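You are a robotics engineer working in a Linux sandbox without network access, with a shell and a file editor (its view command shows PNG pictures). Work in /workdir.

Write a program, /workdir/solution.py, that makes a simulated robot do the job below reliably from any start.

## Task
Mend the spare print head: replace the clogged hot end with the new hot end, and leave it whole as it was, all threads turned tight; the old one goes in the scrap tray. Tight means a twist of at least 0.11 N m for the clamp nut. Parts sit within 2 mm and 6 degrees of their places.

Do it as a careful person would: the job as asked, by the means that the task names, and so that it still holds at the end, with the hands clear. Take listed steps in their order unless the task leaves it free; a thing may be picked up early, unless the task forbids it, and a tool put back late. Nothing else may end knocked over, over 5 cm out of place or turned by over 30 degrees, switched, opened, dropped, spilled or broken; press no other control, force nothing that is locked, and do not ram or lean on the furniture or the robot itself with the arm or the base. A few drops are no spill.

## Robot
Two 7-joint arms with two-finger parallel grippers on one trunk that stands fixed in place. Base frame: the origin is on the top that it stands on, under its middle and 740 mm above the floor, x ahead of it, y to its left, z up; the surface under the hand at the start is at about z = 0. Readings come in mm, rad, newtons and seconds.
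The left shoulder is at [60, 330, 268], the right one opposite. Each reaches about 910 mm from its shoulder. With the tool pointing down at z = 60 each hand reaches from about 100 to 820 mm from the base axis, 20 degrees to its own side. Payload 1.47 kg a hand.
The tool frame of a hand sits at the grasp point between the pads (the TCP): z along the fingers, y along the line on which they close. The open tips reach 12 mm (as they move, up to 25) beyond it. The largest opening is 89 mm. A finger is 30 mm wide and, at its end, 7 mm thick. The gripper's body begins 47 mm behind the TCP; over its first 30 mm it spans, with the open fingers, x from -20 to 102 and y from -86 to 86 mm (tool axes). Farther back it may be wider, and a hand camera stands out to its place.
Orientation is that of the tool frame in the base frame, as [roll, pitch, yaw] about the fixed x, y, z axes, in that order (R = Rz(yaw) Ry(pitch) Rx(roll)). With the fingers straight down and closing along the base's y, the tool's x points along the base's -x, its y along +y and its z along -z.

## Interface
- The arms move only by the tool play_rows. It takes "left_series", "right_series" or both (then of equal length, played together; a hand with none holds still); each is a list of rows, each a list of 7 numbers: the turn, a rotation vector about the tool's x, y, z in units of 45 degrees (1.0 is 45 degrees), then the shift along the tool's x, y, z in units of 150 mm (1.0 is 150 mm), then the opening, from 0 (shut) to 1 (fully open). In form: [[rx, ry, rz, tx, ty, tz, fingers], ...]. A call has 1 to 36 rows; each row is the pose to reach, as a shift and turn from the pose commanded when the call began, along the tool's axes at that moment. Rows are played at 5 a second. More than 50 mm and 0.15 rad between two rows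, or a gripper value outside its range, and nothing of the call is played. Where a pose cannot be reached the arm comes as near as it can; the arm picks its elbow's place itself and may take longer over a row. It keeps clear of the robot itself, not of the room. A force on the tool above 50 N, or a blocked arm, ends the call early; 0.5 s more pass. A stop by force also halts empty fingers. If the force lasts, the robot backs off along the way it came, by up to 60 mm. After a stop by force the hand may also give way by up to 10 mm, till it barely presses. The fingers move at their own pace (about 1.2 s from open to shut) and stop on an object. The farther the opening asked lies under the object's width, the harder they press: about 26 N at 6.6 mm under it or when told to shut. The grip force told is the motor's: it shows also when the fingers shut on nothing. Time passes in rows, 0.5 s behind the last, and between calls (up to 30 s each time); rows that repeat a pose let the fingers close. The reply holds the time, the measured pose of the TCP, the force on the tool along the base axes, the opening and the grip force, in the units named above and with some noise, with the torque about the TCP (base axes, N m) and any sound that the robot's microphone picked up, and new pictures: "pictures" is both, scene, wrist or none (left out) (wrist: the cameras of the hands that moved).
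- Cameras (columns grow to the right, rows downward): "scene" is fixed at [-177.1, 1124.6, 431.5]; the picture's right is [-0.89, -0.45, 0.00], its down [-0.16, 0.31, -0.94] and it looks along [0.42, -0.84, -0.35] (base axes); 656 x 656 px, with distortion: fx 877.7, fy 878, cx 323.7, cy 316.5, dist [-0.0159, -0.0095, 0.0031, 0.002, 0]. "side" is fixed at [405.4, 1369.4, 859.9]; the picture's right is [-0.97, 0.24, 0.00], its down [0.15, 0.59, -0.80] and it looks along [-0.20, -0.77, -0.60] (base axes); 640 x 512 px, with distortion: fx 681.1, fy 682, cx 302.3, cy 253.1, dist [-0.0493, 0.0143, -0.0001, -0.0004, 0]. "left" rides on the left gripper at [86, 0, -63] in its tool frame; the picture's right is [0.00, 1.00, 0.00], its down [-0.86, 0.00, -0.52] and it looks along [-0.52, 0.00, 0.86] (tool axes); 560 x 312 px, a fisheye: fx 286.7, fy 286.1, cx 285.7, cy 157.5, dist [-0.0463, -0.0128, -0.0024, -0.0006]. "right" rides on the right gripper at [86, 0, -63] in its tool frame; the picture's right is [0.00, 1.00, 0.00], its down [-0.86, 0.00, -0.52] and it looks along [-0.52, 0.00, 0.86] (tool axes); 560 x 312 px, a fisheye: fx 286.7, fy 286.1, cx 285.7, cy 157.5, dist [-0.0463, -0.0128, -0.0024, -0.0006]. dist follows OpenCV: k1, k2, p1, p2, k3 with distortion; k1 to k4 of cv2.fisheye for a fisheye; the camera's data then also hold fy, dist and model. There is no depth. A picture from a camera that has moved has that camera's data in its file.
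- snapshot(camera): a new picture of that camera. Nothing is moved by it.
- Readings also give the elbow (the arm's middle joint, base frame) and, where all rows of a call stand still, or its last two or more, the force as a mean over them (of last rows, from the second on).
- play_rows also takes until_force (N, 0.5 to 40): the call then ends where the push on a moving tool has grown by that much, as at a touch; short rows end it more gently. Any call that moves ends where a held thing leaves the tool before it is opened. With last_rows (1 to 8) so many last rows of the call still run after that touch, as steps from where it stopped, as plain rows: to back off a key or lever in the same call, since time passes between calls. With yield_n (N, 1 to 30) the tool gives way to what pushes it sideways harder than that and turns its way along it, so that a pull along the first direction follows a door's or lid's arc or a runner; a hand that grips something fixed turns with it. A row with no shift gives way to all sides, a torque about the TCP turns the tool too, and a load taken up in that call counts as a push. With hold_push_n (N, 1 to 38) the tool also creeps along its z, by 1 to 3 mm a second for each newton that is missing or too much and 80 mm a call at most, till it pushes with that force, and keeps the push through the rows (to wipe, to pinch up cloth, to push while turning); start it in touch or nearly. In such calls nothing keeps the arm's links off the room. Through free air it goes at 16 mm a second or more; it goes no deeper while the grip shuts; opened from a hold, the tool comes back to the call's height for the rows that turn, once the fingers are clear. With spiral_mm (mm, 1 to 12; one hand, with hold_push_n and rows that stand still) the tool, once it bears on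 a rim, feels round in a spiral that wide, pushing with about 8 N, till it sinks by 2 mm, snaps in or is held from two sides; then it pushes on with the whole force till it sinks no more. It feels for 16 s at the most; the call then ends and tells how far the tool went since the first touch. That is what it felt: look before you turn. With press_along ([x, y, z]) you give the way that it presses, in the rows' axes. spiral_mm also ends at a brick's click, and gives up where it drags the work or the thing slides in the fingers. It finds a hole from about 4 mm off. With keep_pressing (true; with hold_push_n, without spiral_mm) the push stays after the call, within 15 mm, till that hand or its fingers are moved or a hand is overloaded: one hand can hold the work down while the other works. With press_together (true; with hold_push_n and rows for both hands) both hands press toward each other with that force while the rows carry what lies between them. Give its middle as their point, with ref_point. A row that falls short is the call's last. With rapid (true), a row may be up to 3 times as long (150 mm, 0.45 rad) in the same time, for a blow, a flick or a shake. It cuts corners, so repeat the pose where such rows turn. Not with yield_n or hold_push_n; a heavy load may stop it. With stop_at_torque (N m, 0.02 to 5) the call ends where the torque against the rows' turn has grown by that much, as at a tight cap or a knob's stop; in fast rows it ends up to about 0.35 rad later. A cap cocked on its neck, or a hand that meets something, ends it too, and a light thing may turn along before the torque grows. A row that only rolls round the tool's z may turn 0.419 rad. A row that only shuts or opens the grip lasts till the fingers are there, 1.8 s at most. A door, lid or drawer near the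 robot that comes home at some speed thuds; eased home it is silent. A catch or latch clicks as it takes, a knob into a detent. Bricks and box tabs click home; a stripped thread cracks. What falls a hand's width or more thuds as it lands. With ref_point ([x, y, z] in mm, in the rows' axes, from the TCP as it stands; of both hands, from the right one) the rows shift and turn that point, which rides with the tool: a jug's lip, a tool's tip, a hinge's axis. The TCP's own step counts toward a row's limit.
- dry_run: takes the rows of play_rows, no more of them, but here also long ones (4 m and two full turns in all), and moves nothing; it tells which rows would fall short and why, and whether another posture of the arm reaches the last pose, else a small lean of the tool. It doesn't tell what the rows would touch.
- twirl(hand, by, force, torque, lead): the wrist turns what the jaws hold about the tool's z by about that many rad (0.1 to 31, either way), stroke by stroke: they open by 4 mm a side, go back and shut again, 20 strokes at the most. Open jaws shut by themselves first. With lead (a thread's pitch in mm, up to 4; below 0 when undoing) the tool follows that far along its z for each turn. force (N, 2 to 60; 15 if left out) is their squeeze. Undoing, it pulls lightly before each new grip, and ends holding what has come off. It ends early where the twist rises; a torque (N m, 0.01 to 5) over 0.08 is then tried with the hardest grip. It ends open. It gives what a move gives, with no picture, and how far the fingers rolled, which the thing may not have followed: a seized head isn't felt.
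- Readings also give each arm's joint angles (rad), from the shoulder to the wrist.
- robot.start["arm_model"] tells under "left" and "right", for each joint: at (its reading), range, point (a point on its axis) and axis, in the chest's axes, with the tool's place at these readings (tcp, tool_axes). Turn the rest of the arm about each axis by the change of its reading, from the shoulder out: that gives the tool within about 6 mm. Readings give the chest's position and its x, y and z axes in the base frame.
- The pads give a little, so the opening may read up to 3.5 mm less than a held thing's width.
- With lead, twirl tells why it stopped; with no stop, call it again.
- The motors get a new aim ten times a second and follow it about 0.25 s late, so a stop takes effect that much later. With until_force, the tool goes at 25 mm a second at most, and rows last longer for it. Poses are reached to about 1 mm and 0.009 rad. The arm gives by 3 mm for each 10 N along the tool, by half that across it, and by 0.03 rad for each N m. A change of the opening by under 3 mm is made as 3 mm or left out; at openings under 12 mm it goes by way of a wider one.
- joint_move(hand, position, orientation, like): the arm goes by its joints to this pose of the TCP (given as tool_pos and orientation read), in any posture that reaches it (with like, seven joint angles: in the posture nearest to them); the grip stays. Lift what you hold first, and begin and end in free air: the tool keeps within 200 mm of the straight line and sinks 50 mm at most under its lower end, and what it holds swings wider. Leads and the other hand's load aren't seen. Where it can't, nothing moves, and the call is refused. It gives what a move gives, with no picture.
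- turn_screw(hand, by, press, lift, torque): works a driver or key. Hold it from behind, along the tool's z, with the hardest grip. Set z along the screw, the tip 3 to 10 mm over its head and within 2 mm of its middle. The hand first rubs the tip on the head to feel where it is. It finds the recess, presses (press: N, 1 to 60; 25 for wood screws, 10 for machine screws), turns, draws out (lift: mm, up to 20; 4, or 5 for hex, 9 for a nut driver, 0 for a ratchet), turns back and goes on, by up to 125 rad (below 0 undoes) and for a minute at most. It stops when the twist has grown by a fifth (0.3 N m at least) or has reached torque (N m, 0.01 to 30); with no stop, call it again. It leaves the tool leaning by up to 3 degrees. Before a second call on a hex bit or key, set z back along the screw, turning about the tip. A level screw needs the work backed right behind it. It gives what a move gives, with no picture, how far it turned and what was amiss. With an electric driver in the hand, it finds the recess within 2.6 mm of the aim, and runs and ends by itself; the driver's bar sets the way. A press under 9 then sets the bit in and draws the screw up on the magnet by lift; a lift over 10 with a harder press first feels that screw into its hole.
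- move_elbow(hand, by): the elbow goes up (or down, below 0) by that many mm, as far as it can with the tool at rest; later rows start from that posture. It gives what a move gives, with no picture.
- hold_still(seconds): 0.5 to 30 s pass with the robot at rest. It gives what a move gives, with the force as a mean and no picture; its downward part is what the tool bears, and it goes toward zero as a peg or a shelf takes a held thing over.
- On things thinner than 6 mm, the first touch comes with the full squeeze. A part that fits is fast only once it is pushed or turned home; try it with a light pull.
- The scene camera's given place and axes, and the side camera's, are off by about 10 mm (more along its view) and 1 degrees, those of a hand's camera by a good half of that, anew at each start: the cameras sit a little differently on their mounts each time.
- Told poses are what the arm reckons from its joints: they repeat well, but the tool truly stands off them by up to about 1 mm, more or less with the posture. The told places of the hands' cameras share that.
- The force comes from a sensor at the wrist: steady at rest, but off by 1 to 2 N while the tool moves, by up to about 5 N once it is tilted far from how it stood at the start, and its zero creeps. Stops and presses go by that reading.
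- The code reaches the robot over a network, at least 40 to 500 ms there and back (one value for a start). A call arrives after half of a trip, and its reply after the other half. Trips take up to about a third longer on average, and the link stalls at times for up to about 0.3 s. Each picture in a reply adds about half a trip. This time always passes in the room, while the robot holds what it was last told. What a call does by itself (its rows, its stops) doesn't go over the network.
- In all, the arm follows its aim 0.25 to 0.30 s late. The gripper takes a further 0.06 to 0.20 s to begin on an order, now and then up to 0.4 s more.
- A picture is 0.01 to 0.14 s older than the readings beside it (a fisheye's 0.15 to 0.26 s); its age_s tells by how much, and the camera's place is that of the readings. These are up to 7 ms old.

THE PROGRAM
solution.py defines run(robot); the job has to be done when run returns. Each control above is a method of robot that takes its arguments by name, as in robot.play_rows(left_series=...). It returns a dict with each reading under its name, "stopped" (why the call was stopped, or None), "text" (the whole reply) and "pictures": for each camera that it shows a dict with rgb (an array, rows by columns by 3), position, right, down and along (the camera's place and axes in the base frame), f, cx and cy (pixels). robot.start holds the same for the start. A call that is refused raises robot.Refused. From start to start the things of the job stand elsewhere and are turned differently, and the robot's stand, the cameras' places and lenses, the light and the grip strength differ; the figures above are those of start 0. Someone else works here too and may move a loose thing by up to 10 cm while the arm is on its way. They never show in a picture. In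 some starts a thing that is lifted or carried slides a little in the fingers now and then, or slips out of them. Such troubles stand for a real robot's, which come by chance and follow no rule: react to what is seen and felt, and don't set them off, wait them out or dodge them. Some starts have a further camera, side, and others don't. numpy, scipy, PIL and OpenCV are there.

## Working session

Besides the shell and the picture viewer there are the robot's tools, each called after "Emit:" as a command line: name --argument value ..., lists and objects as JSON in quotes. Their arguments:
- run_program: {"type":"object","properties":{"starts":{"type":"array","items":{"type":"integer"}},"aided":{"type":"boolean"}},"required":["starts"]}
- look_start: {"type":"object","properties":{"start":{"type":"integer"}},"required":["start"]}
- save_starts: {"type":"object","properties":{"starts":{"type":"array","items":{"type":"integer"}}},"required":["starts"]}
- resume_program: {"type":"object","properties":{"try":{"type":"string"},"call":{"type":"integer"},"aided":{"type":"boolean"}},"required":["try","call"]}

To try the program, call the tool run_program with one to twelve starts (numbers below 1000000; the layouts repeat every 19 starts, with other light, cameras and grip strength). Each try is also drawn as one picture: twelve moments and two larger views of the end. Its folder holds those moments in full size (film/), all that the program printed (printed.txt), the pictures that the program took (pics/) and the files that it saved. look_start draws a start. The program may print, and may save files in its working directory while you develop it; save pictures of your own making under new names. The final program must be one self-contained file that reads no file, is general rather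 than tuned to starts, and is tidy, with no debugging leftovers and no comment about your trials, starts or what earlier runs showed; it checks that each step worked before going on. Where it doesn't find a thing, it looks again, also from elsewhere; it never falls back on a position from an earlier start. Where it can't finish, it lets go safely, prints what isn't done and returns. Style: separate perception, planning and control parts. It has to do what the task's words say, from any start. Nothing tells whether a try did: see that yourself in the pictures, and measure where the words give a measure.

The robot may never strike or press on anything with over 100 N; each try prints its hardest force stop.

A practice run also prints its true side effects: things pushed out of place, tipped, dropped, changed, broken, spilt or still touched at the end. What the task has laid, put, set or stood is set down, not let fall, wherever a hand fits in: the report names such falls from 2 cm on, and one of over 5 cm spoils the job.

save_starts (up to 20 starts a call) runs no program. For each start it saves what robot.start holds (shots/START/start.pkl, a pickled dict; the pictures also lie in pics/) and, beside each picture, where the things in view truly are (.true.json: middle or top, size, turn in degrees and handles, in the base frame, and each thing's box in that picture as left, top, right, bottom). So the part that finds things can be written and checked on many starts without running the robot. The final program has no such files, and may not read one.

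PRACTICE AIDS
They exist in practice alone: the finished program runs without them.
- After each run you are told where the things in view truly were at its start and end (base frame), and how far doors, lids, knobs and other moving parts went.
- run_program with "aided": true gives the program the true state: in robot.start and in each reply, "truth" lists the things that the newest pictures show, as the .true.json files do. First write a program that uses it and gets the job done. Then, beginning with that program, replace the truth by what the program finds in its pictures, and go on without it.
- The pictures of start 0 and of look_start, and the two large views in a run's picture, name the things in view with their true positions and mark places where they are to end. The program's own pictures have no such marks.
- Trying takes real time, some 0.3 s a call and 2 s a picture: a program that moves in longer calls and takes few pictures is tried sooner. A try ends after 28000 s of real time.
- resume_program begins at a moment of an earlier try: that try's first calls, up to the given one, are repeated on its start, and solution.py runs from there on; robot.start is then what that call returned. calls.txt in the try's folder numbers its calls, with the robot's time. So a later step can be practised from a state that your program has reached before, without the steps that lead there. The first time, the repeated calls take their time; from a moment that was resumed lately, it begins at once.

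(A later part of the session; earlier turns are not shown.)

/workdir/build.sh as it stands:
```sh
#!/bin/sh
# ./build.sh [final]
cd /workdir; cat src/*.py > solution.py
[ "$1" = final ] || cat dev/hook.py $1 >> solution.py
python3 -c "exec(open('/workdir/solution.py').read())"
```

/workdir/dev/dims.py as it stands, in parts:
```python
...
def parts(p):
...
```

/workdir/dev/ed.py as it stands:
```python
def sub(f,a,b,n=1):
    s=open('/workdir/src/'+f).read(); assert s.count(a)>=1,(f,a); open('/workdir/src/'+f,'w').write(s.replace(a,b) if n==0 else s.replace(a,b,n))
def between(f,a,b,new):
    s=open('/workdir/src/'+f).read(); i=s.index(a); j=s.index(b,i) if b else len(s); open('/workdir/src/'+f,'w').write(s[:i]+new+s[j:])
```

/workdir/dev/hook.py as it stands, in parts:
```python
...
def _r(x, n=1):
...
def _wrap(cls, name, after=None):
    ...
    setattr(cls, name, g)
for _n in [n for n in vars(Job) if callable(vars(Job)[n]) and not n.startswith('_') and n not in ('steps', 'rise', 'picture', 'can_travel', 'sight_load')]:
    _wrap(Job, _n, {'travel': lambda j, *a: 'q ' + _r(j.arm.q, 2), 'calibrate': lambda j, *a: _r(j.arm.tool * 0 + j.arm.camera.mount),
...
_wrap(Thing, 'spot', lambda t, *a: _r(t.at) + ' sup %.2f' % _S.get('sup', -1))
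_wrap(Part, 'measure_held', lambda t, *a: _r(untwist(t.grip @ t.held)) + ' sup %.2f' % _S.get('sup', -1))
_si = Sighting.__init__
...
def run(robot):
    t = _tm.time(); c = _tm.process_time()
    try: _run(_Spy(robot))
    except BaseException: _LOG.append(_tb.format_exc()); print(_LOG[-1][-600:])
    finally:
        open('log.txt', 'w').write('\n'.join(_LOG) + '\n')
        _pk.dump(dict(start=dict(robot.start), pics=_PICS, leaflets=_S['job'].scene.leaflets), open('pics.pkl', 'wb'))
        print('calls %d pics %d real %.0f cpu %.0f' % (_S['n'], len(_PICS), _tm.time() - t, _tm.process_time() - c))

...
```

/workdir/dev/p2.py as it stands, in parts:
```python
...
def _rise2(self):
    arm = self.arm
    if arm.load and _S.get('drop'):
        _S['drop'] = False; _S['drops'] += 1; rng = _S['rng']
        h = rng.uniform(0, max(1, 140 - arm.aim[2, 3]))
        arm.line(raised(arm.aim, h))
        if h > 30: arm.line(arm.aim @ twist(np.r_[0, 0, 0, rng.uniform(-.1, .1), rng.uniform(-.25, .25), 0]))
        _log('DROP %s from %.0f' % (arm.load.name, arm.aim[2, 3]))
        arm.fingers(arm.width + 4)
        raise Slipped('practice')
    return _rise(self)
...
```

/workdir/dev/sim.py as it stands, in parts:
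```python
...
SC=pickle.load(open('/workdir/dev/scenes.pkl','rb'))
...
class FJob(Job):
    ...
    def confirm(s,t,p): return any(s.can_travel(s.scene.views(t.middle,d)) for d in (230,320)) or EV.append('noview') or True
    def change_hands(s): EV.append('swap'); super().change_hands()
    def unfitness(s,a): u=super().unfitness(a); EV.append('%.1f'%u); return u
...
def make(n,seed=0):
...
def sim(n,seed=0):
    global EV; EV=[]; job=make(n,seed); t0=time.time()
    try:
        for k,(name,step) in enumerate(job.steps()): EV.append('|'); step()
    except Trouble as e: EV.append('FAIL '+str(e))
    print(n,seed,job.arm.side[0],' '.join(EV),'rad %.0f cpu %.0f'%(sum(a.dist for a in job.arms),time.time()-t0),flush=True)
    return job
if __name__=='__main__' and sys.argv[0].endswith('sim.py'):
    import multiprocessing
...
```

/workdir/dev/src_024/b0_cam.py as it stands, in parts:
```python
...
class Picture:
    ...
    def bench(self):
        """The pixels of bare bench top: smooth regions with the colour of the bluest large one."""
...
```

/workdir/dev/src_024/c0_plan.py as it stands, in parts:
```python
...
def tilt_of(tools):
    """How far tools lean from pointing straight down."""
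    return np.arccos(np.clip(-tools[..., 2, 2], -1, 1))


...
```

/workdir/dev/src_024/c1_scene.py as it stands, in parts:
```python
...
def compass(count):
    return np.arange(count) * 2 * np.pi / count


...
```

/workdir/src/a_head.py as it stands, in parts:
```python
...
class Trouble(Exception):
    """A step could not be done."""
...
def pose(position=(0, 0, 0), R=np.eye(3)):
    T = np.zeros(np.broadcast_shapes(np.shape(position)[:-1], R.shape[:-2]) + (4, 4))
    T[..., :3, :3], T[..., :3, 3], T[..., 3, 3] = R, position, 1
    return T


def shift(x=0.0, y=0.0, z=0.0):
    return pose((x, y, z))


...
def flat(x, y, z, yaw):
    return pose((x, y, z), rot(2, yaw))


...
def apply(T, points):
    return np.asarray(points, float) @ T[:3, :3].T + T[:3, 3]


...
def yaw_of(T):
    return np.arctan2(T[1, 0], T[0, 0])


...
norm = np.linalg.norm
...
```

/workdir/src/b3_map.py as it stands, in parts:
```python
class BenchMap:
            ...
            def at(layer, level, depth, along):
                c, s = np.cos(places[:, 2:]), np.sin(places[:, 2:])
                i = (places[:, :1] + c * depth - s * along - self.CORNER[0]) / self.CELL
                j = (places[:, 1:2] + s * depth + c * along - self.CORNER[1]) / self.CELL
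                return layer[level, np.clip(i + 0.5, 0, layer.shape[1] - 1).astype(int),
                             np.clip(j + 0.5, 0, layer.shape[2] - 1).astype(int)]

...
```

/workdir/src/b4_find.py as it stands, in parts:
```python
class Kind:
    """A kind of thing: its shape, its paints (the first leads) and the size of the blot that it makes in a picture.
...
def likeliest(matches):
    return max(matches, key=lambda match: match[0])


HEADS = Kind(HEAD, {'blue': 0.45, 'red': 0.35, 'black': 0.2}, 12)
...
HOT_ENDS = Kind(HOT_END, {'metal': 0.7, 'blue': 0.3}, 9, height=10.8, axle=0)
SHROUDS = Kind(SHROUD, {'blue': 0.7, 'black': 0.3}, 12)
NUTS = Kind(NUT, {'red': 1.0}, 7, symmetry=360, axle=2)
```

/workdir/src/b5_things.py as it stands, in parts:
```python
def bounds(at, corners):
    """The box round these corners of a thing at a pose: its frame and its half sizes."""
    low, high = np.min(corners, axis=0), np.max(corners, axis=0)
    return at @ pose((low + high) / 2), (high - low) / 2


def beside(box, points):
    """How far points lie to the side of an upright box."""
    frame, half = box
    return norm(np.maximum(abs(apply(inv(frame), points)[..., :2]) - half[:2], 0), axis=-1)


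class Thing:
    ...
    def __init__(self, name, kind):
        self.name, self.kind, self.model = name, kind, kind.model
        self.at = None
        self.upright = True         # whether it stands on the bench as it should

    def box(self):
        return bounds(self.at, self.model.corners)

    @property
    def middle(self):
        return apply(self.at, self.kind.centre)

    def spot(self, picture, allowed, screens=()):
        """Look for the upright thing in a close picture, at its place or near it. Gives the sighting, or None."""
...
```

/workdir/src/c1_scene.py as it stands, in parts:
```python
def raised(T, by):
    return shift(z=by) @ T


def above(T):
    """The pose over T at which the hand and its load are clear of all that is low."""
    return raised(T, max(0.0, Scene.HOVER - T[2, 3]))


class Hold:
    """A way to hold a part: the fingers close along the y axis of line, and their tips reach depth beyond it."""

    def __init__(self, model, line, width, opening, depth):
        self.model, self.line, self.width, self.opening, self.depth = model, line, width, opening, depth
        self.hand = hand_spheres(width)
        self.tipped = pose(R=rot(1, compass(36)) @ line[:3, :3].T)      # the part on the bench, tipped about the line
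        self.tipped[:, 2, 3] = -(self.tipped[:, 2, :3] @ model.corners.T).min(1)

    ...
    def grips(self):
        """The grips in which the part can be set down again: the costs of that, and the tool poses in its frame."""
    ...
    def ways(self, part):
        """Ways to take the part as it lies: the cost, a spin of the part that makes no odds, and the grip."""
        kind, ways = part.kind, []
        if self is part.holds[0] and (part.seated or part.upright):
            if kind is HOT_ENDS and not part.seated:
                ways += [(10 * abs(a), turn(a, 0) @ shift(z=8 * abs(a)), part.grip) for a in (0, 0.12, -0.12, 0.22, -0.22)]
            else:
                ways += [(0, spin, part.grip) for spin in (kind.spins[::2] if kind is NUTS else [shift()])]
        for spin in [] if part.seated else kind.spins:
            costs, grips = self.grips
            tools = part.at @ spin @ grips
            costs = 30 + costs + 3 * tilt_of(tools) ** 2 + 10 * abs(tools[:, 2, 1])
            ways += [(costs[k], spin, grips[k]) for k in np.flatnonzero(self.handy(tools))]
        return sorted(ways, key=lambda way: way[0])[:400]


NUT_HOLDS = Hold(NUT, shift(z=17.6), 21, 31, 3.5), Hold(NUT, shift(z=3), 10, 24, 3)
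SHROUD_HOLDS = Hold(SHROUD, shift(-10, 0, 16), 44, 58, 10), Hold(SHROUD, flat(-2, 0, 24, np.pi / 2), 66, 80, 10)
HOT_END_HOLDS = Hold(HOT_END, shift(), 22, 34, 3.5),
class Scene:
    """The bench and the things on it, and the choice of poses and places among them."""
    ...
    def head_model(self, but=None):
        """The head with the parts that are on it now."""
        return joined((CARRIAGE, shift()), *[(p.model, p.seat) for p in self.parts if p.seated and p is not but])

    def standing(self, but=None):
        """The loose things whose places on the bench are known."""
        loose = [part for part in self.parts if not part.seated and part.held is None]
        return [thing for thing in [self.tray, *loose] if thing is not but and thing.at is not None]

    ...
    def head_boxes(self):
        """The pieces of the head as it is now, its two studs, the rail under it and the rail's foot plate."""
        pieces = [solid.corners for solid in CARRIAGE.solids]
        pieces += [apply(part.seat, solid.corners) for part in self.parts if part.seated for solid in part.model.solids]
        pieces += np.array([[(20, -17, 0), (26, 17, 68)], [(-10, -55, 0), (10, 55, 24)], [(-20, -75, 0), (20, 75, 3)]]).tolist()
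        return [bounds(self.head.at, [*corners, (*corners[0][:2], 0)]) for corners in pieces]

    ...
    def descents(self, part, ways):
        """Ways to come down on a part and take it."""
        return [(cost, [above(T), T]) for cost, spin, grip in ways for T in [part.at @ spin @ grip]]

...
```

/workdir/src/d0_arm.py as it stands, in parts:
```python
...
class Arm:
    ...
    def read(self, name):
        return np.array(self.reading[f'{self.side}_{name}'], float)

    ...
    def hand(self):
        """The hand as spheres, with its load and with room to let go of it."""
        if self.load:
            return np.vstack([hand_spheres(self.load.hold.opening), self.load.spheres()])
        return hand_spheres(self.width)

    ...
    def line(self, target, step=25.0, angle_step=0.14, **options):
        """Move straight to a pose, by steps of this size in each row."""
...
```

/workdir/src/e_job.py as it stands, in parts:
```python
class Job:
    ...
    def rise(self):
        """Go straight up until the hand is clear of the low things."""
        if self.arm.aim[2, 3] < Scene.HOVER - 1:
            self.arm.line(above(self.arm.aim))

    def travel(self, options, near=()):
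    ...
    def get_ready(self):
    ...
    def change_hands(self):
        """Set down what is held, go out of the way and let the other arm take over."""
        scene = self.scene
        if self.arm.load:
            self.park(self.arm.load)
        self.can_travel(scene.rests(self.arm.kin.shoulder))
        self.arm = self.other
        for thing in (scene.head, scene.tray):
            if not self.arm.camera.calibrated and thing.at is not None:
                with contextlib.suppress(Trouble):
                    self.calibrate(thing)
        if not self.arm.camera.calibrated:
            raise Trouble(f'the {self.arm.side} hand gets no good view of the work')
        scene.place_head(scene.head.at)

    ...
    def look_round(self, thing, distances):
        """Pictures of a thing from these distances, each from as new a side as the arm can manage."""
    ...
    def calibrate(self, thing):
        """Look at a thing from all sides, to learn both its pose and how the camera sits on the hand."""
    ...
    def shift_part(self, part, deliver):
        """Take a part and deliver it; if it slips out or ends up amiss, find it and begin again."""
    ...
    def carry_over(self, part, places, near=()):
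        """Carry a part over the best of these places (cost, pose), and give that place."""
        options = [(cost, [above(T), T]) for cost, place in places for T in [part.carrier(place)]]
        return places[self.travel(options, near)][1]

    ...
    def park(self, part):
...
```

```bash
cd /workdir && python3 - <<'E'
exec(open('/workdir/dev/ed.py').read())
sub('b5_things.py',"        self.name, self.kind, self.model = name, kind, kind.model\n","        self.name, self.kind = name, kind\n")
sub('b5_things.py',"    def box(self):\n        return bounds(self.at, self.model.corners)\n\n","    def box(self):\n        return bounds(self.at, self.model.corners)\n\n    @property\n    def model(self):\n        return self.kind.model\n\n")
sub('c1_scene.py',"    def standing(self",'''    def head_kind(self):
        paints = HEADS.paints if self.nut.seated else SHROUDS.paints if self.shroud.seated else {'black': 1.0}
        return Kind(self.head_model(), paints, HEADS.blot)

    def standing(self''')
sub('e_job.py',"        self.arm = self.other\n        for thing","        self.arm, scene.head.kind = self.other, scene.head_kind()\n        for thing")
s=open('/workdir/dev/hook.py').read()
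s=s.replace("print('calls %d pics %d real %.0f cpu %.0f' % (_S['n'], len(_PICS), _tm.time() - t, _tm.process_time() - c))","print('calls %d pics %d real %.0f cpu %.0f MB %d' % (_S['n'], len(_PICS), _tm.time() - t, _tm.process_time() - c, __import__('resource').getrusage(0).ru_maxrss // 1024))")
s=s.replace("'can_travel', 'sight_load')","'can_travel', 'sight_load', 'look_round')")
s=s.replace("_wrap(Part, 'measure_held'","_wrap(Part, 'study', lambda t, *a: _r(t.at) + ' up %d seat %d score %.2f' % (t.upright, t.seated, _S.get('score', -1)))\n_lk = likeliest\ndef likeliest(m):\n    b = _lk(m); _S['score'] = b[0]; return b\n__import__('warnings').simplefilter('ignore')\n_wrap(Part, 'measure_held'")
open('/workdir/dev/hook.py','w').write(s)
s=open('/workdir/dev/sim.py').read()
s=s.replace("    def change_hands(s)","    def calibrate(s,t):\n        if len(list(s.look_round(t,(260,185,185,260))))<4: raise Trouble('cal')\n        s.arm.camera.calibrated=True\n    def change_hands(s)")
open('/workdir/dev/sim.py','w').write(s)
E
cat > dev/tumble.py <<'E'
exec(open('/workdir/dev/sim.py').read().split("if __name__")[0])
COM={NUTS:(0,0,14.5),SHROUDS:(-11,0,27),HOT_ENDS:(0,0,0)}
def settle(kind,at):
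    c=np.array(COM[kind],float); P=kind.model.corners-c; R=at[:3,:3]; h=lambda R:-(R[...,2,:]@P.T).min(-1)
    S=Rotation.from_rotvec([(.01*np.cos(a),.01*np.sin(a),0) for a in compass(48)]).as_matrix()
    for _ in range(400):
        k=h(S@R).argmin()
        if h(S[k]@R)>h(R)-1e-3: break
        R=S[k]@R
    xy=apply(at,c)[:2]; return pose((*xy,h(R)),R)@shift(*-c)
def tilt(kind,at): return np.degrees(np.arcsin(abs(at[2,0])) if kind is HOT_ENDS else np.arccos(np.clip(at[2,2],-1,1)))
def put(part,at):
    part.at=settle(part.kind,at); part.upright=tilt(part.kind,part.at)<12; part.seated=False
    if part.upright: part.at=flat(*part.at[:2,3],part.kind.height,yaw_of(part.at))
    EV.append('t%d'%tilt(part.kind,part.at))
def search(s,part): put(part,part.at)
FJob.search=search
def one(n,seed):
    global EV; EV=[]; job=make(n,0); t0=time.time(); sc=job.scene; rng=np.random.default_rng(seed+1000*n)
    job.get_ready(); EV=[]
    part=[sc.nut,sc.shroud,sc.old][seed%3]
    for p in sc.parts[:seed%3]: job.shift_part(p,job.park)
    room=ndimage.distance_transform_edt(sc.bench.bare)*4; pts=sc.bench.cells[room>(12,30,20)[seed%3]]; pts=pts[norm(pts-sc.head.at[:3,3],axis=1)<160]
    for b in sc.head_boxes()+[t.box() for t in sc.standing()]: pts=pts[beside(b,pts)>(12,30,20)[seed%3]]
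    P=rng.choice(pts); EV=[]; put(part,pose(P,Rotation.random(random_state=rng).as_matrix())); a0=job.arm
    try: job.shift_part(part,lambda p:job.park(p))
    except Trouble as e: EV.append('FAIL '+str(e))
    print(n,seed,part.name.split()[-1],P[:2],'d%d'%min(norm(P[:2]-s[:2]) for s in sc.shoulders),' '.join(EV)[:110],'cpu %.0f'%(time.time()-t0),flush=True)
if __name__=='__main__' and sys.argv[0].endswith('tumble.py'):
    import multiprocessing
    def f(a): one(*a)
    seeds=eval(sys.argv[1]); ns=[int(a) for a in sys.argv[2:]] or sorted(SC)
    with multiprocessing.Pool(2) as P: P.map(f,[(n,s) for n in ns for s in seeds],1)
E
./build.sh; python3 - <<'E'
exec(open('/workdir/dev/lib.py').read())
for h in NUT_HOLDS+SHROUD_HOLDS+HOT_END_HOLDS:
    t=time.time(); print(len(h.grips[0]),time.time()-t)
E
time OMP_NUM_THREADS=1 timeout 570 python3 dev/tumble.py [0,1,2,3,4] 0 2 5 7 9 2>&1 | tail -30
```

```text
498 0.044539451599121094
186 0.0419161319732666
504 0.058391571044921875
504 0.0583188533782959
504 0.055156707763671875
0 0 nut [340. 438.] d300 t90 t68 t0 cpu 22
0 1 shroud [164. 258.] d126 t46 t0 cpu 23
0 2 end [344. 258.] d293 t0 cpu 23
0 3 nut [332. 250.] d283 t179 t89 t68 t0 cpu 23
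0 4 shroud [296. 226.] d257 t90 t0 cpu 21
2 0 nut [ 96. -14.] d317 t179 tilt tilt t89 t68 t0 cpu 27
2 1 shroud [-12. -86.] d254 t101 !post swap !post swap !post swap !post swap !post swap !post swap !post swap !post swap !post swap !post  cpu 26
2 2 end [212. -38.] d329 t0 cpu 21
2 3 nut [216. -38.] d330 t68 t68 tilt t0 cpu 19
2 4 shroud [ 228. -166.] d234 t95 tilt t0 cpu 21
5 0 nut [260. 126.] d285 t90 t0 cpu 14
5 2 end [304. 158.] d298 t0 cpu 22
5 1 shroud [160. 334.] d100 t101 !post swap !post swap !post swap !post swap !post swap !post swap !post swap !post swap !post swap !post  cpu 34
5 3 nut [176. 166.] d200 t0 cpu 11
7 0 nut [224. -18.] d352 t89 t0 cpu 14
5 4 shroud [ 76. 234.] d97 t179 !post !post swap !post t101 t0 cpu 27
7 1 shroud [268.  46.] d352 t179 !post swap !post FAIL no clear posture for the arm cpu 21
7 2 end [ 52. 202.] d128 t0 cpu 28
7 3 nut [ 72. -14.] d316 t68 !post !post swap !post !post swap !post !post swap !post !post swap !post !post swap !post !post swap !pos cpu 30
7 4 shroud [ 60. 206.] d124 t90 !post swap t90 tilt t0 cpu 28
9 0 nut [292. 270.] d239 t0 cpu 12
9 1 shroud [140. 106.] d237 t46 t0 cpu 16
9 2 end [216. 270.] d167 t89 t0 cpu 22
9 4 shroud [312. 278.] d257 t179 tilt t95 t0 cpu 17
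9 3 nut [364. 210.] d326 t68 !post !post swap !post !post swap !post !post swap !post !post swap !post !post swap !post !post swap !pos cpu 35
real	4m44.550s
user	8m26.249s
sys	0m40.381s
```

```bash
cd /workdir && python3 - <<'E'
exec(open('/workdir/dev/ed.py').read())
sub('c1_scene.py','else kind.spins:','else kind.spins[:12]:')
sub('c1_scene.py','key=lambda way: way[0])[:400]','key=lambda way: way[0])')
E
cat > /tmp/w.py <<'E'
exec(open('/workdir/dev/tumble.py').read().split("if __name__")[0])
import multiprocessing
def f(a): one(*a)
with multiprocessing.Pool(2) as P: P.map(f,[(2,1),(5,1),(7,1),(7,3),(9,3)],1)
E
OMP_NUM_THREADS=1 timeout 570 python3 /tmp/w.py
cat > /tmp/w2.py <<'E'
exec(open('/workdir/dev/tumble.py').read().split("if __name__")[0])
_why=why
def why(job,options,near,*a):
    o=sorted(options,key=lambda o:tilt_of(o[1][-1]))[:40:8]
    _why(job,[(0,p) for c,p in o],near,*a)
_t=FJob.shift_part
def sp(s,part,d):
    global WHY
    WHY=not part.upright; return _t(s,part,d)
FJob.shift_part=sp
for a in [(2,1),(5,1),(7,1)]: one(*a)
E
OMP_NUM_THREADS=1 timeout 570 python3 /tmp/w2.py | cut -c1-260
```

```text
Traceback (most recent call last):
  File "/tmp/w.py", line 1, in <module>
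    exec(open('/workdir/dev/tumble.py').read().split("if __name__")[0])
    ~~~~^^^^^^^^^^^^^^^^^^^^^^^^^^^^^^^^^^^^^^^^^^^^^^^^^^^^^^^^^^^^^^^
  File "<string>", line 1
    exec(open('/workdir/dev/sim.py').read().split("
                                                  ^
SyntaxError: unterminated string literal (detected at line 1)
Traceback (most recent call last):
  File "/tmp/w2.py", line 1, in <module>
    exec(open('/workdir/dev/tumble.py').read().split("if __name__")[0])
    ~~~~^^^^^^^^^^^^^^^^^^^^^^^^^^^^^^^^^^^^^^^^^^^^^^^^^^^^^^^^^^^^^^^
  File "<string>", line 1
    exec(open('/workdir/dev/sim.py').read().split("
                                                  ^
SyntaxError: unterminated string literal (detected at line 1)
```

```bash
cd /workdir && sed -i '1s/.*/exec(open("\/workdir\/dev\/tumble.py").read())/' /tmp/w.py /tmp/w2.py && OMP_NUM_THREADS=1 timeout 280 python3 /tmp/w.py; OMP_NUM_THREADS=1 timeout 280 python3 /tmp/w2.py | cut -c1-260
```

```text
2 1 shroud [-12. -86.] d254 t101 !post swap !post swap !post swap !post swap !post swap !post swap !post swap !post swap !post swap !post  cpu 25
5 1 shroud [160. 334.] d100 t101 !post swap !post swap !post swap !post swap !post swap !post swap !post swap !post swap !post swap !post  cpu 36
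7 1 shroud [268.  46.] d352 t179 !post swap !post FAIL no clear posture for the arm cpu 20
7 3 nut [ 72. -14.] d316 t68 !post !post swap !post !post swap !post !post swap !post !post swap !post !post swap !post !post swap !pos cpu 20
9 3 nut [364. 210.] d326 t68 !post !post swap !post !post swap !post !post swap !post !post swap !post !post swap !post !post swap !pos cpu 27
WHY right ['fan shroud'] 5 other tool [269.8  -33.53 420.  ]
  [  8.81 -93.22  32.18] yaw 158 hand gap -15.8 [  0.    68.28 -68.11  18.  ] [ 36.87 -30.92 100.24] first 23.5 (126, 'obst 59 self 80', [-1.2, 0.8, 2.9, 2.9, -0.2, 1.0, -0.8]) (127, 'obst 44 self 93', [2.8, -0.9, -1.4, 3.0, -1.2, 0.9, -0.2])
  [  3.27 -90.92  32.36] yaw -22 hand gap -15.6 [  0.   -68.28 -68.11  18.  ] [ 31.32 -28.63 100.42] first 18.6 (128, 'obst 54 self 100', [2.5, -0.9, -0.7, 2.9, -0.6, 1.1, 2.7]) (136, 'obst 40 self 66', [1.9, -0.3, -0.1, 3.1, -0.0, 0.4, 2.2])
  [  9.97 -93.7   32.51] yaw 158 hand gap -16.1 [  0.    68.28 -68.11  18.  ] [ 27.08 -26.87  99.9 ] first 19.0 (126, 'obst 31 self 100', [-1.6, 0.7, -2.8, 2.9, 0.1, 1.0, -1.0]) (117, 'obst 20 self 70', [-2.3, 0.5, -1.9, 2.9, 0.7, 0.6, -1.3])
  [ 15.46 -95.97  33.37] yaw 158 hand gap -15.2 [  0.    68.28 -68.11  18.  ] [ 32.57 -29.14 100.76] first 24.6 (125, 'obst 35 self 87', [-0.9, 0.7, 2.8, 2.9, -0.4, 1.1, -0.6]) (117, 'obst 24 self 71', [-2.2, 0.5, -2.1, 3.0, 0.6, 0.6, -1.3])
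  [  7.67 -92.74  32.59] yaw -22 hand gap -14.8 [  0.   -68.28 -68.11  18.  ] [ 46.62 -34.95  99.24] first 23.3 (135, 'obst 89 self 88', [2.4, -1.1, -0.8, 3.0, -0.7, 1.1, 2.6]) (126, 'obst 71 self 79', [2.6, -1.1, -1.5, 3.0, -1.4, 0.9, 2.8])
2 1 shroud [-12. -86.] d254 t101 !post FAIL why cpu 14
WHY left ['fan shroud'] 5 other tool [ 423.73 -539.9   420.  ]
  [143.59 317.63  32.19] yaw 42 hand gap -2.2 [  7.   47.5 -19.3   9. ] [179.87 286.3   51.68] first 38.8 (85, 'obst 19 self -19', [2.9, 0.8, -2.9, 3.0, -3.0, -1.0, -2.6]) (11, 'obst 113 self -19', [0.5, -0.4, -0.1, 3.1, 2.9, -0.4, -1.8])
  [148.08 321.61  32.39] yaw -138 hand gap -0.8 [  7.  -47.5  -4.3   9. ] [174.27 281.34  36.42] first 38.8 (101, 'obst 27 self -14', [2.8, 0.8, -2.9, 2.9, -3.0, -1.0, 0.5]) (23, 'obst 114 self -15', [2.7, 0.4, -2.8, 3.1, -2.8, -0.4, 0.3])
  [142.65 316.79  32.51] yaw 42 hand gap -2.2 [ 7.  47.5 -4.3  9. ] [179.81 286.26  35.76] first 37.5 (86, 'obst 43 self -7', [0.6, -0.7, -0.4, 2.9, 3.0, -1.0, -2.1]) (51, 'obst 112 self -9', [-0.5, -0.2, 0.3, 3.0, -2.9, -0.5, -2.9])
  [138.21 312.84  33.35] yaw 42 hand gap -2.4 [  7.   47.5 -19.3   9. ] [176.94 283.7   51.45] first 37.5 (85, 'obst 39 self -12', [0.6, -0.7, -0.4, 2.9, 3.0, -1.0, -2.0]) (44, 'obst 113 self -13', [-0.3, -0.2, 0.1, 3.0, -2.9, -0.5, -2.8])
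  [144.52 318.45  32.6 ] yaw -138 hand gap -2.5 [ -7.  -47.5 -19.3   9. ] [178.18 284.8   52.9 ] first 36.7 (69, 'obst -19 self -31', [3.0, 1.1, -2.8, 3.0, -2.9, -1.0, 0.7]) None
5 1 shroud [160. 334.] d100 t101 !post FAIL why cpu 15
WHY left [] 5 other tool [ 359.9 -329.9  420. ]
  [230.53 150.    54.47] yaw 0 hand gap 46.9 [  0.   44.  -34.4  17. ] [218.77 106.    86.79] first -2.5 (129, 'obst 119 self 112', [-2.3, 0.3, -2.8, 2.6, 2.8, -0.7, -1.7]) (90, 'obst 124 self 104', [2.8, 0.4, -1.7, 2.7, -3.0, -0.3, -2.2])
  [270.53 130.    54.47] yaw 0 hand gap 46.5 [-7.  36.5  1.6  9. ] [264.5   93.5   50.57] first -2.5 (126, 'obst 180 self 117', [2.9, 0.4, -2.1, 2.5, -3.0, -0.6, -2.4]) (127, 'obst 124 self 138', [2.3, 0.2, -1.3, 2.6, 2.9, -0.3, -1.9])
  [250.53 190.    54.47] yaw 0 hand gap 47.0 [-23.77  22.    49.31   3.  ] [245.06 168.     0.  ] first -2.5 (88, 'obst 160 self 93', [-2.3, 0.4, -3.0, 2.7, 2.7, -0.7, -1.8]) (75, 'obst 124 self 83', [-2.6, 0.1, -2.5, 2.8, 2.4, -0.4, -1.2])
  [290.53  90.    54.47] yaw 0 hand gap 41.6 [-23.91  22.    13.53   3.  ] [272.7   68.    33.58] first -2.5 (124, 'obst 195 self 131', [2.2, -1.1, -1.1, 2.7, -1.3, 1.5, 1.9]) (131, 'obst 124 self 135', [2.1, 0.4, -1.2, 2.4, -3.0, -0.4, -2.3])
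  [290.53  10.    54.47] yaw 0 hand gap 41.6 [-23.91 -22.    13.53   3.  ] [272.7   32.    33.58] first -2.5 (109, 'obst 162 self 160', [2.6, -1.1, -1.3, 2.5, -1.4, 1.5, 2.0]) (124, 'obst 124 self 128', [2.6, 0.4, -1.4, 2.7, 0.2, 0.3, 1.0])
7 1 shroud [268.  46.] d352 t179 !post FAIL why cpu 19
```

```bash
cd /workdir && python3 - <<'E'
exec(open('/workdir/dev/ed.py').read())
between('c1_scene.py','def above(T):','class Hold','''def above(T, hand=np.zeros((1, 4))):
    """The pose over T at which the hand and its load are clear of all that is low."""
    lowest = (apply(T, hand[:, :3])[:, 2] - hand[:, 3]).min()
    return raised(T, max(0.0, Scene.HOVER - T[2, 3], Scene.LOW + 10 - lowest))


''')
sub('c1_scene.py',"[(cost, [above(T), T]) for cost, spin, grip in ways","[(cost, [above(T, part.hold.hand), T]) for cost, spin, grip in ways")
sub('e_job.py',"[(cost, [above(T), T]) for cost, place in places","[(cost, [above(T, hand), T]) for cost, place in places")
sub('e_job.py',"        options = [(cost, [above(T, hand)","        hand = self.arm.hand\n        options = [(cost, [above(T, hand)")
sub('e_job.py','''        if self.arm.aim[2, 3] < Scene.HOVER - 1:
            self.arm.line(above(self.arm.aim))
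''','''        clear = above(self.arm.aim, self.arm.hand)
        if clear[2, 3] > self.arm.aim[2, 3] + 1:
            self.arm.line(clear)
''')
s=open('/workdir/dev/p2.py').read()
s=s.replace("rng.uniform(0, max(1, 140 - arm.aim[2, 3]))","rng.uniform(0, max(1, 150 - arm.aim[2, 3]))").replace("np.r_[0, 0, 0, rng.uniform(-.1, .1), rng.uniform(-.25, .25), 0]","np.r_[rng.uniform(-8, 8), rng.uniform(-8, 8), 0, rng.uniform(-.2, .2), rng.uniform(-.35, .35), 0]")
open('/workdir/dev/p2.py','w').write(s)
E
OMP_NUM_THREADS=1 timeout 280 python3 dev/tumble.py [1] 7 18; ./build.sh dev/p2.py; rm -rf runs/01* runs/020* runs/023*
```

```text
18 1 shroud [232.  82.] d301 t90 tilt t0 cpu 26
7 1 shroud [268.  46.] d352 t179 t179 tilt t95 t0 cpu 27
```

Emit:
run_program --starts '[76,77,78,81,84,85,86,90,93,94]' --aided true

```text
start 76: the program ran to its end; ended at 1180 s after 628 calls; force stops 0; side effects: none; picture: runs/025_start76/film.png
truly, at the start (base frame, mm): new hot end middle [319.0, 323.0, 11.0], turned 154.0 degrees; fan shroud middle [228.0, 370.0, 50.0], turned -90.0 degrees; clamp nut middle [253.0, 356.0, 70.0], turned -90.0 degrees; clogged hot end middle [209.0, 370.0, 44.0], turned -90.0 degrees; scrap top [230.0, 570.0, 4.0], turned -87.0 degrees; ball bearing middle [290.0, -14.0, 16.0], turned -90.0 degrees; ball bearing middle [289.0, -48.0, 15.0], turned 0.0 degrees; ball bearing middle [289.0, -88.0, 15.0], turned 0.0 degrees; leaflet middle [479.0, -280.0, 133.0], turned -90.0 degrees; ball bearing middle [289.0, -128.0, 15.0], turned 0.0 degrees; leaflet middle [497.0, 333.0, 133.0], turned -93.0 degrees; scrap tray middle [230.0, 570.0, 13.0], turned -87.0 degrees
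truly, at the end (base frame, mm): new hot end middle [321.0, 322.0, 11.0], turned 154.0 degrees; fan shroud middle [228.0, 370.0, 50.0], turned -90.0 degrees; clamp nut middle [340.0, 460.0, 11.0], turned -71.0 degrees; clogged hot end middle [209.0, 370.0, 44.0], turned -90.0 degrees; scrap top [230.0, 570.0, 4.0], turned -87.0 degrees; scrap tray middle [230.0, 570.0, 13.0], turned -87.0 degrees; leaflet middle [497.0, 333.0, 133.0], turned -93.0 degrees; leaflet middle [479.0, -280.0, 133.0], turned -90.0 degrees
Stopped: the clamp nut could not be gripped. Not done: take off the clamp nut; take off the fan shroud; put the clogged hot end in the scrap tray; put in the new hot end; put on the fan shroud; put on the clamp nut and tighten it.
calls 628 pics 86 real 1318 cpu 187 MB 688

start 77: the program ran to its end; ended at 1305 s after 710 calls; force stops 0; side effects: none; picture: runs/025_start77/film.png
truly, at the start (base frame, mm): new hot end middle [196.0, 146.0, 11.0], turned 154.0 degrees; fan shroud middle [228.0, 370.0, 50.0], turned -90.0 degrees; clamp nut middle [253.0, 356.0, 70.0], turned -90.0 degrees; clogged hot end middle [209.0, 370.0, 44.0], turned -90.0 degrees; scrap top [230.0, 570.0, 4.0], turned -87.0 degrees; ball bearing middle [290.0, -14.0, 16.0], turned -90.0 degrees; ball bearing middle [289.0, -48.0, 15.0], turned 0.0 degrees; ball bearing middle [289.0, -88.0, 15.0], turned 0.0 degrees; ball bearing middle [289.0, -128.0, 15.0], turned 0.0 degrees; leaflet middle [479.0, -280.0, 133.0], turned -90.0 degrees; scrap tray middle [230.0, 570.0, 13.0], turned -87.0 degrees; axle pin middle [141.0, -30.0, 7.0], turned -170.0 degrees; axle pin middle [141.0, -90.0, 7.0], turned -175.0 degrees; leaflet middle [448.0,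 431.0, 133.0], turned -101.0 degrees
truly, at the end (base frame, mm): new hot end middle [210.0, 370.0, 44.0], turned -90.0 degrees; fan shroud middle [228.0, 370.0, 50.0], turned -90.0 degrees; clamp nut middle [253.0, 356.0, 70.0], turned 92.0 degrees; clogged hot end middle [229.0, 570.0, 15.0], turned 2.0 degrees; scrap top [230.0, 570.0, 4.0], turned -87.0 degrees; scrap tray middle [230.0, 570.0, 13.0], turned -87.0 degrees; leaflet middle [448.0, 431.0, 133.0], turned -101.0 degrees; leaflet middle [479.0, -280.0, 133.0], turned -90.0 degrees; platter middle [260.0, -480.0, 11.0], turned -90.0 degrees
calls 710 pics 84 real 1510 cpu 196 MB 764

start 78: the program ran to its end; ended at 1112 s after 540 calls; force stops 0; side effects: none; picture: runs/025_start78/film.png
truly, at the start (base frame, mm): new hot end middle [362.0, -245.0, 11.0], turned 88.0 degrees; fan shroud middle [112.0, -143.0, 50.0], turned -45.0 degrees; clamp nut middle [139.0, -135.0, 70.0], turned -45.0 degrees; clogged hot end middle [99.0, -156.0, 44.0], turned -45.0 degrees; scrap top [2.0, -187.0, 4.0], turned -92.0 degrees; axle pin middle [376.0, -529.0, 7.0], turned -130.0 degrees; axle pin middle [333.0, -487.0, 7.0], turned -125.0 degrees; axle pin middle [418.0, -572.0, 7.0], turned -135.0 degrees; leaflet middle [353.0, -9.0, 133.0], turned -46.0 degrees; ball bearing middle [479.0, -423.0, 15.0], turned 45.0 degrees; ball bearing middle [451.0, -395.0, 15.0], turned 45.0 degrees; ball bearing middle [507.0, -452.0, 15.0], turned 45.0 degrees; ball bearing middle [427.0, -371.0, 16.0], turned -45.0 degrees; turntable base middle [558.0, -615.0, 30.0], turned -45.0 degrees; leaflet middle [749.0, -425.0, 133.0], turned -45.0 degrees
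truly, at the end (base frame, mm): new hot end middle [98.0, -156.0, 44.0], turned -45.0 degrees; fan shroud middle [112.0, -143.0, 50.0], turned -45.0 degrees; clamp nut middle [139.0, -135.0, 70.0], turned 112.0 degrees; clogged hot end middle [-2.0, -182.0, 15.0], turned -2.0 degrees; scrap top [2.0, -187.0, 4.0], turned -92.0 degrees; scrap tray middle [2.0, -187.0, 13.0], turned -92.0 degrees; leaflet middle [353.0, -9.0, 133.0], turned -46.0 degrees
calls 540 pics 63 real 1258 cpu 131 MB 629

start 81: the program ran to its end; ended at 1728 s after 852 calls; force stops 0; side effects: none; picture: runs/025_start81/film.png
truly, at the start (base frame, mm): new hot end middle [133.0, 208.0, 11.0], turned -176.0 degrees; fan shroud middle [228.0, 270.0, 50.0], turned -90.0 degrees; clamp nut middle [253.0, 256.0, 70.0], turned -90.0 degrees; clogged hot end middle [209.0, 270.0, 44.0], turned -90.0 degrees; scrap top [230.0, 470.0, 4.0], turned -87.0 degrees; leaflet middle [494.0, 332.0, 133.0], turned -94.0 degrees; scrap tray middle [230.0, 470.0, 13.0], turned -87.0 degrees; ball bearing middle [290.0, -114.0, 16.0], turned -90.0 degrees; ball bearing middle [289.0, -148.0, 15.0], turned 0.0 degrees; ball bearing middle [289.0, -188.0, 15.0], turned 0.0 degrees; axle pin middle [141.0, -130.0, 7.0], turned -170.0 degrees
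truly, at the end (base frame, mm): new hot end middle [209.0, 270.0, 44.0], turned -90.0 degrees; fan shroud middle [228.0, 270.0, 50.0], turned -90.0 degrees; clamp nut middle [253.0, 256.0, 70.0], turned 1.0 degrees; clogged hot end middle [231.0, 469.0, 15.0], turned -177.0 degrees; scrap top [230.0, 470.0, 4.0], turned -87.0 degrees; scrap tray middle [230.0, 470.0, 13.0], turned -87.0 degrees; leaflet middle [494.0, 332.0, 133.0], turned -94.0 degrees; platter middle [260.0, -580.0, 11.0], turned -90.0 degrees
calls 852 pics 104 real 1919 cpu 306 MB 1068

start 84: the program ran to its end; ended at 2980 s after 1714 calls; force stops 0; side effects: none; picture: runs/025_start84/film.png
truly, at the start (base frame, mm): new hot end middle [332.0, 197.0, 11.0], turned -133.0 degrees; fan shroud middle [228.0, 270.0, 50.0], turned -90.0 degrees; clamp nut middle [253.0, 256.0, 70.0], turned -90.0 degrees; clogged hot end middle [209.0, 270.0, 44.0], turned -90.0 degrees; scrap top [230.0, 470.0, 4.0], turned -87.0 degrees; leaflet middle [507.0, 354.0, 133.0], turned -88.0 degrees; ball bearing middle [290.0, -114.0, 16.0], turned -90.0 degrees; scrap tray middle [230.0, 470.0, 13.0], turned -87.0 degrees; ball bearing middle [289.0, -148.0, 15.0], turned 0.0 degrees; ball bearing middle [289.0, -188.0, 15.0], turned 0.0 degrees; ball bearing middle [289.0, -228.0, 15.0], turned 0.0 degrees; axle pin middle [141.0, -130.0, 7.0], turned -170.0 degrees
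truly, at the end (base frame, mm): new hot end middle [210.0, 270.0, 44.0], turned -90.0 degrees; fan shroud middle [229.0, 270.0, 50.0], turned -90.0 degrees; clamp nut middle [342.0, 344.0, 11.0], turned 37.0 degrees; clogged hot end middle [235.0, 470.0, 15.0], turned 3.0 degrees; scrap top [230.0, 470.0, 4.0], turned -87.0 degrees; scrap tray middle [230.0, 470.0, 13.0], turned -87.0 degrees; leaflet middle [507.0, 354.0, 133.0], turned -88.0 degrees; platter middle [260.0, -580.0, 11.0], turned -90.0 degrees
Stopped: the clamp nut could not be gripped. Not done: put on the clamp nut and tighten it.
calls 1714 pics 215 real 2834 cpu 508 MB 874

start 85: the program ran to its end; ended at 7271 s after 4092 calls; force stops 225, the hardest at 103 N; side effects: print head job leaflet on the floor; ph old was dropped, not set down; picture: runs/025_start85/film.png
truly, at the start (base frame, mm): new hot end middle [117.0, 197.0, 11.0], turned 85.0 degrees; fan shroud middle [228.0, 170.0, 50.0], turned -90.0 degrees; clamp nut middle [253.0, 156.0, 70.0], turned -90.0 degrees; clogged hot end middle [209.0, 170.0, 44.0], turned -90.0 degrees; scrap top [230.0, 370.0, 4.0], turned -87.0 degrees; leaflet middle [453.0, 274.0, 133.0], turned -75.0 degrees; scrap tray middle [230.0, 370.0, 13.0], turned -87.0 degrees; ball bearing middle [290.0, -214.0, 16.0], turned -90.0 degrees; ball bearing middle [289.0, -248.0, 15.0], turned 0.0 degrees; ball bearing middle [289.0, -288.0, 15.0], turned 0.0 degrees
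truly, at the end (base frame, mm): new hot end middle [117.0, 197.0, 11.0], turned 85.0 degrees; fan shroud middle [345.0, 225.0, 19.0], turned 45.0 degrees; clamp nut middle [321.0, 130.0, 11.0], turned -81.0 degrees; clogged hot end middle [64.0, 178.0, 11.0], turned 72.0 degrees; scrap top [230.0, 370.0, 4.0], turned -87.0 degrees; scrap tray middle [230.0, 370.0, 13.0], turned -87.0 degrees; ball bearing middle [290.0, -214.0, 16.0], turned -90.0 degrees; platter middle [260.0, -680.0, 11.0], turned -90.0 degrees; ball bearing middle [289.0, -248.0, 15.0], turned 0.0 degrees; leaflet middle [479.0, -480.0, 133.0], turned -90.0 degrees; axle pin middle [141.0, -230.0, 7.0], turned -170.0 degrees
Stopped: the clogged hot end is not to be found. Not done: put the clogged hot end in the scrap tray; put in the new hot end; put on the fan shroud; put on the clamp nut and tighten it.
calls 4092 pics 530 real 6111 cpu 1616 MB 957

start 86: the program ran to its end; ended at 1119 s after 593 calls; force stops 0; side effects: none; picture: runs/025_start86/film.png
truly, at the start (base frame, mm): new hot end middle [338.0, 214.0, 11.0], turned 96.0 degrees; fan shroud middle [228.0, 270.0, 50.0], turned -90.0 degrees; clamp nut middle [253.0, 256.0, 70.0], turned -90.0 degrees; clogged hot end middle [209.0, 270.0, 44.0], turned -90.0 degrees; scrap top [133.0, 184.0, 4.0], turned -102.0 degrees; leaflet middle [505.0, 291.0, 133.0], turned -89.0 degrees; ball bearing middle [290.0, -114.0, 16.0], turned -90.0 degrees; ball bearing middle [289.0, -148.0, 15.0], turned 0.0 degrees; ball bearing middle [289.0, -188.0, 15.0], turned 0.0 degrees; scrap tray middle [133.0, 184.0, 13.0], turned -102.0 degrees; ball bearing middle [289.0, -228.0, 15.0], turned 0.0 degrees
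truly, at the end (base frame, mm): new hot end middle [338.0, 214.0, 11.0], turned 96.0 degrees; fan shroud middle [228.0, 270.0, 50.0], turned -90.0 degrees; clamp nut middle [323.0, 335.0, 11.0], turned -104.0 degrees; clogged hot end middle [209.0, 270.0, 44.0], turned -90.0 degrees; scrap top [133.0, 184.0, 4.0], turned -102.0 degrees; scrap tray middle [133.0, 184.0, 13.0], turned -102.0 degrees; leaflet middle [505.0, 291.0, 133.0], turned -89.0 degrees; platter middle [260.0, -580.0, 11.0], turned -90.0 degrees
Stopped: the clamp nut could not be gripped. Not done: take off the clamp nut; take off the fan shroud; put the clogged hot end in the scrap tray; put in the new hot end; put on the fan shroud; put on the clamp nut and tighten it.
calls 593 pics 79 real 1259 cpu 171 MB 712

start 90: the program ran to its end; ended at 1649 s after 815 calls; force stops 0; side effects: none; picture: runs/025_start90/film.png
truly, at the start (base frame, mm): new hot end middle [141.0, 140.0, 11.0], turned -3.0 degrees; fan shroud middle [228.0, 270.0, 50.0], turned -90.0 degrees; clamp nut middle [253.0, 256.0, 70.0], turned -90.0 degrees; clogged hot end middle [209.0, 270.0, 44.0], turned -90.0 degrees; scrap top [230.0, 470.0, 4.0], turned -87.0 degrees; leaflet middle [447.0, 289.0, 133.0], turned -76.0 degrees; scrap tray middle [230.0, 470.0, 13.0], turned -87.0 degrees; ball bearing middle [290.0, -114.0, 16.0], turned -90.0 degrees; ball bearing middle [289.0, -148.0, 15.0], turned 0.0 degrees; ball bearing middle [289.0, -188.0, 15.0], turned 0.0 degrees; ball bearing middle [289.0, -228.0, 15.0], turned 0.0 degrees; leaflet middle [479.0, -380.0, 133.0], turned -90.0 degrees
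truly, at the end (base frame, mm): new hot end middle [210.0, 270.0, 44.0], turned -90.0 degrees; fan shroud middle [228.0, 270.0, 50.0], turned -90.0 degrees; clamp nut middle [253.0, 256.0, 70.0], turned -47.0 degrees; clogged hot end middle [231.0, 469.0, 15.0], turned 3.0 degrees; scrap top [230.0, 470.0, 4.0], turned -87.0 degrees; leaflet middle [447.0, 289.0, 133.0], turned -76.0 degrees; scrap tray middle [230.0, 470.0, 13.0], turned -87.0 degrees; platter middle [260.0, -580.0, 11.0], turned -90.0 degrees
calls 815 pics 114 real 1760 cpu 223 MB 987

start 93: the program ran to its end; ended at 1874 s after 904 calls; force stops 0; side effects: none; picture: runs/025_start93/film.png
truly, at the start (base frame, mm): new hot end middle [157.0, 155.0, 11.0], turned -115.0 degrees; fan shroud middle [228.0, 270.0, 50.0], turned -90.0 degrees; clamp nut middle [253.0, 256.0, 70.0], turned -90.0 degrees; clogged hot end middle [209.0, 270.0, 44.0], turned -90.0 degrees; scrap top [230.0, 470.0, 4.0], turned -87.0 degrees; leaflet middle [453.0, 266.0, 133.0], turned -74.0 degrees; ball bearing middle [290.0, -114.0, 16.0], turned -90.0 degrees; ball bearing middle [289.0, -148.0, 15.0], turned 0.0 degrees; scrap tray middle [230.0, 470.0, 13.0], turned -87.0 degrees; ball bearing middle [289.0, -188.0, 15.0], turned 0.0 degrees; ball bearing middle [289.0, -228.0, 15.0], turned 0.0 degrees
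truly, at the end (base frame, mm): new hot end middle [210.0, 270.0, 44.0], turned -90.0 degrees; fan shroud middle [228.0, 270.0, 50.0], turned -90.0 degrees; clamp nut middle [253.0, 256.0, 70.0], turned 64.0 degrees; clogged hot end middle [227.0, 471.0, 15.0], turned 3.0 degrees; scrap top [228.0, 472.0, 4.0], turned -87.0 degrees; leaflet middle [454.0, 266.0, 133.0], turned -74.0 degrees; scrap tray middle [228.0, 472.0, 13.0], turned -87.0 degrees; platter middle [260.0, -580.0, 11.0], turned -90.0 degrees
calls 904 pics 109 real 2214 cpu 418 MB 909

start 94: the program ran to its end; ended at 3614 s after 2127 calls; force stops 0; side effects: tt platter was pushed out of place; tt base was pushed out of place; turntable leaflet was pushed out of place; picture: runs/025_start94/film.png
truly, at the start (base frame, mm): new hot end middle [220.0, 137.0, 11.0], turned -67.0 degrees; fan shroud middle [122.0, 80.0, 50.0], turned 90.0 degrees; clamp nut middle [97.0, 94.0, 70.0], turned 90.0 degrees; clogged hot end middle [141.0, 80.0, 44.0], turned 90.0 degrees; scrap top [120.0, -120.0, 4.0], turned 93.0 degrees; axle pin middle [209.0, 480.0, 7.0], turned 10.0 degrees; axle pin middle [209.0, 540.0, 7.0], turned 5.0 degrees
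truly, at the end (base frame, mm): new hot end middle [284.0, 46.0, 11.0], turned 158.0 degrees; fan shroud middle [308.0, 29.0, 19.0], turned 89.0 degrees; clamp nut middle [200.0, 10.0, 11.0], turned 140.0 degrees; clogged hot end middle [117.0, -125.0, 15.0], turned 63.0 degrees; scrap top [120.0, -120.0, 4.0], turned 93.0 degrees; scrap tray middle [120.0, -120.0, 13.0], turned 93.0 degrees; leaflet middle [-155.0, 3.0, 133.0], turned 90.0 degrees; axle pin middle [209.0, 480.0, 7.0], turned 10.0 degrees; ball bearing middle [60.0, 464.0, 16.0], turned 90.0 degrees; ball bearing middle [61.0, 498.0, 15.0], turned 180.0 degrees
Stopped: the new hot end is not to be found. Not done: put in the new hot end; put on the fan shroud; put on the clamp nut and tighten it.
calls 2127 pics 296 real 3676 cpu 1059 MB 803
```

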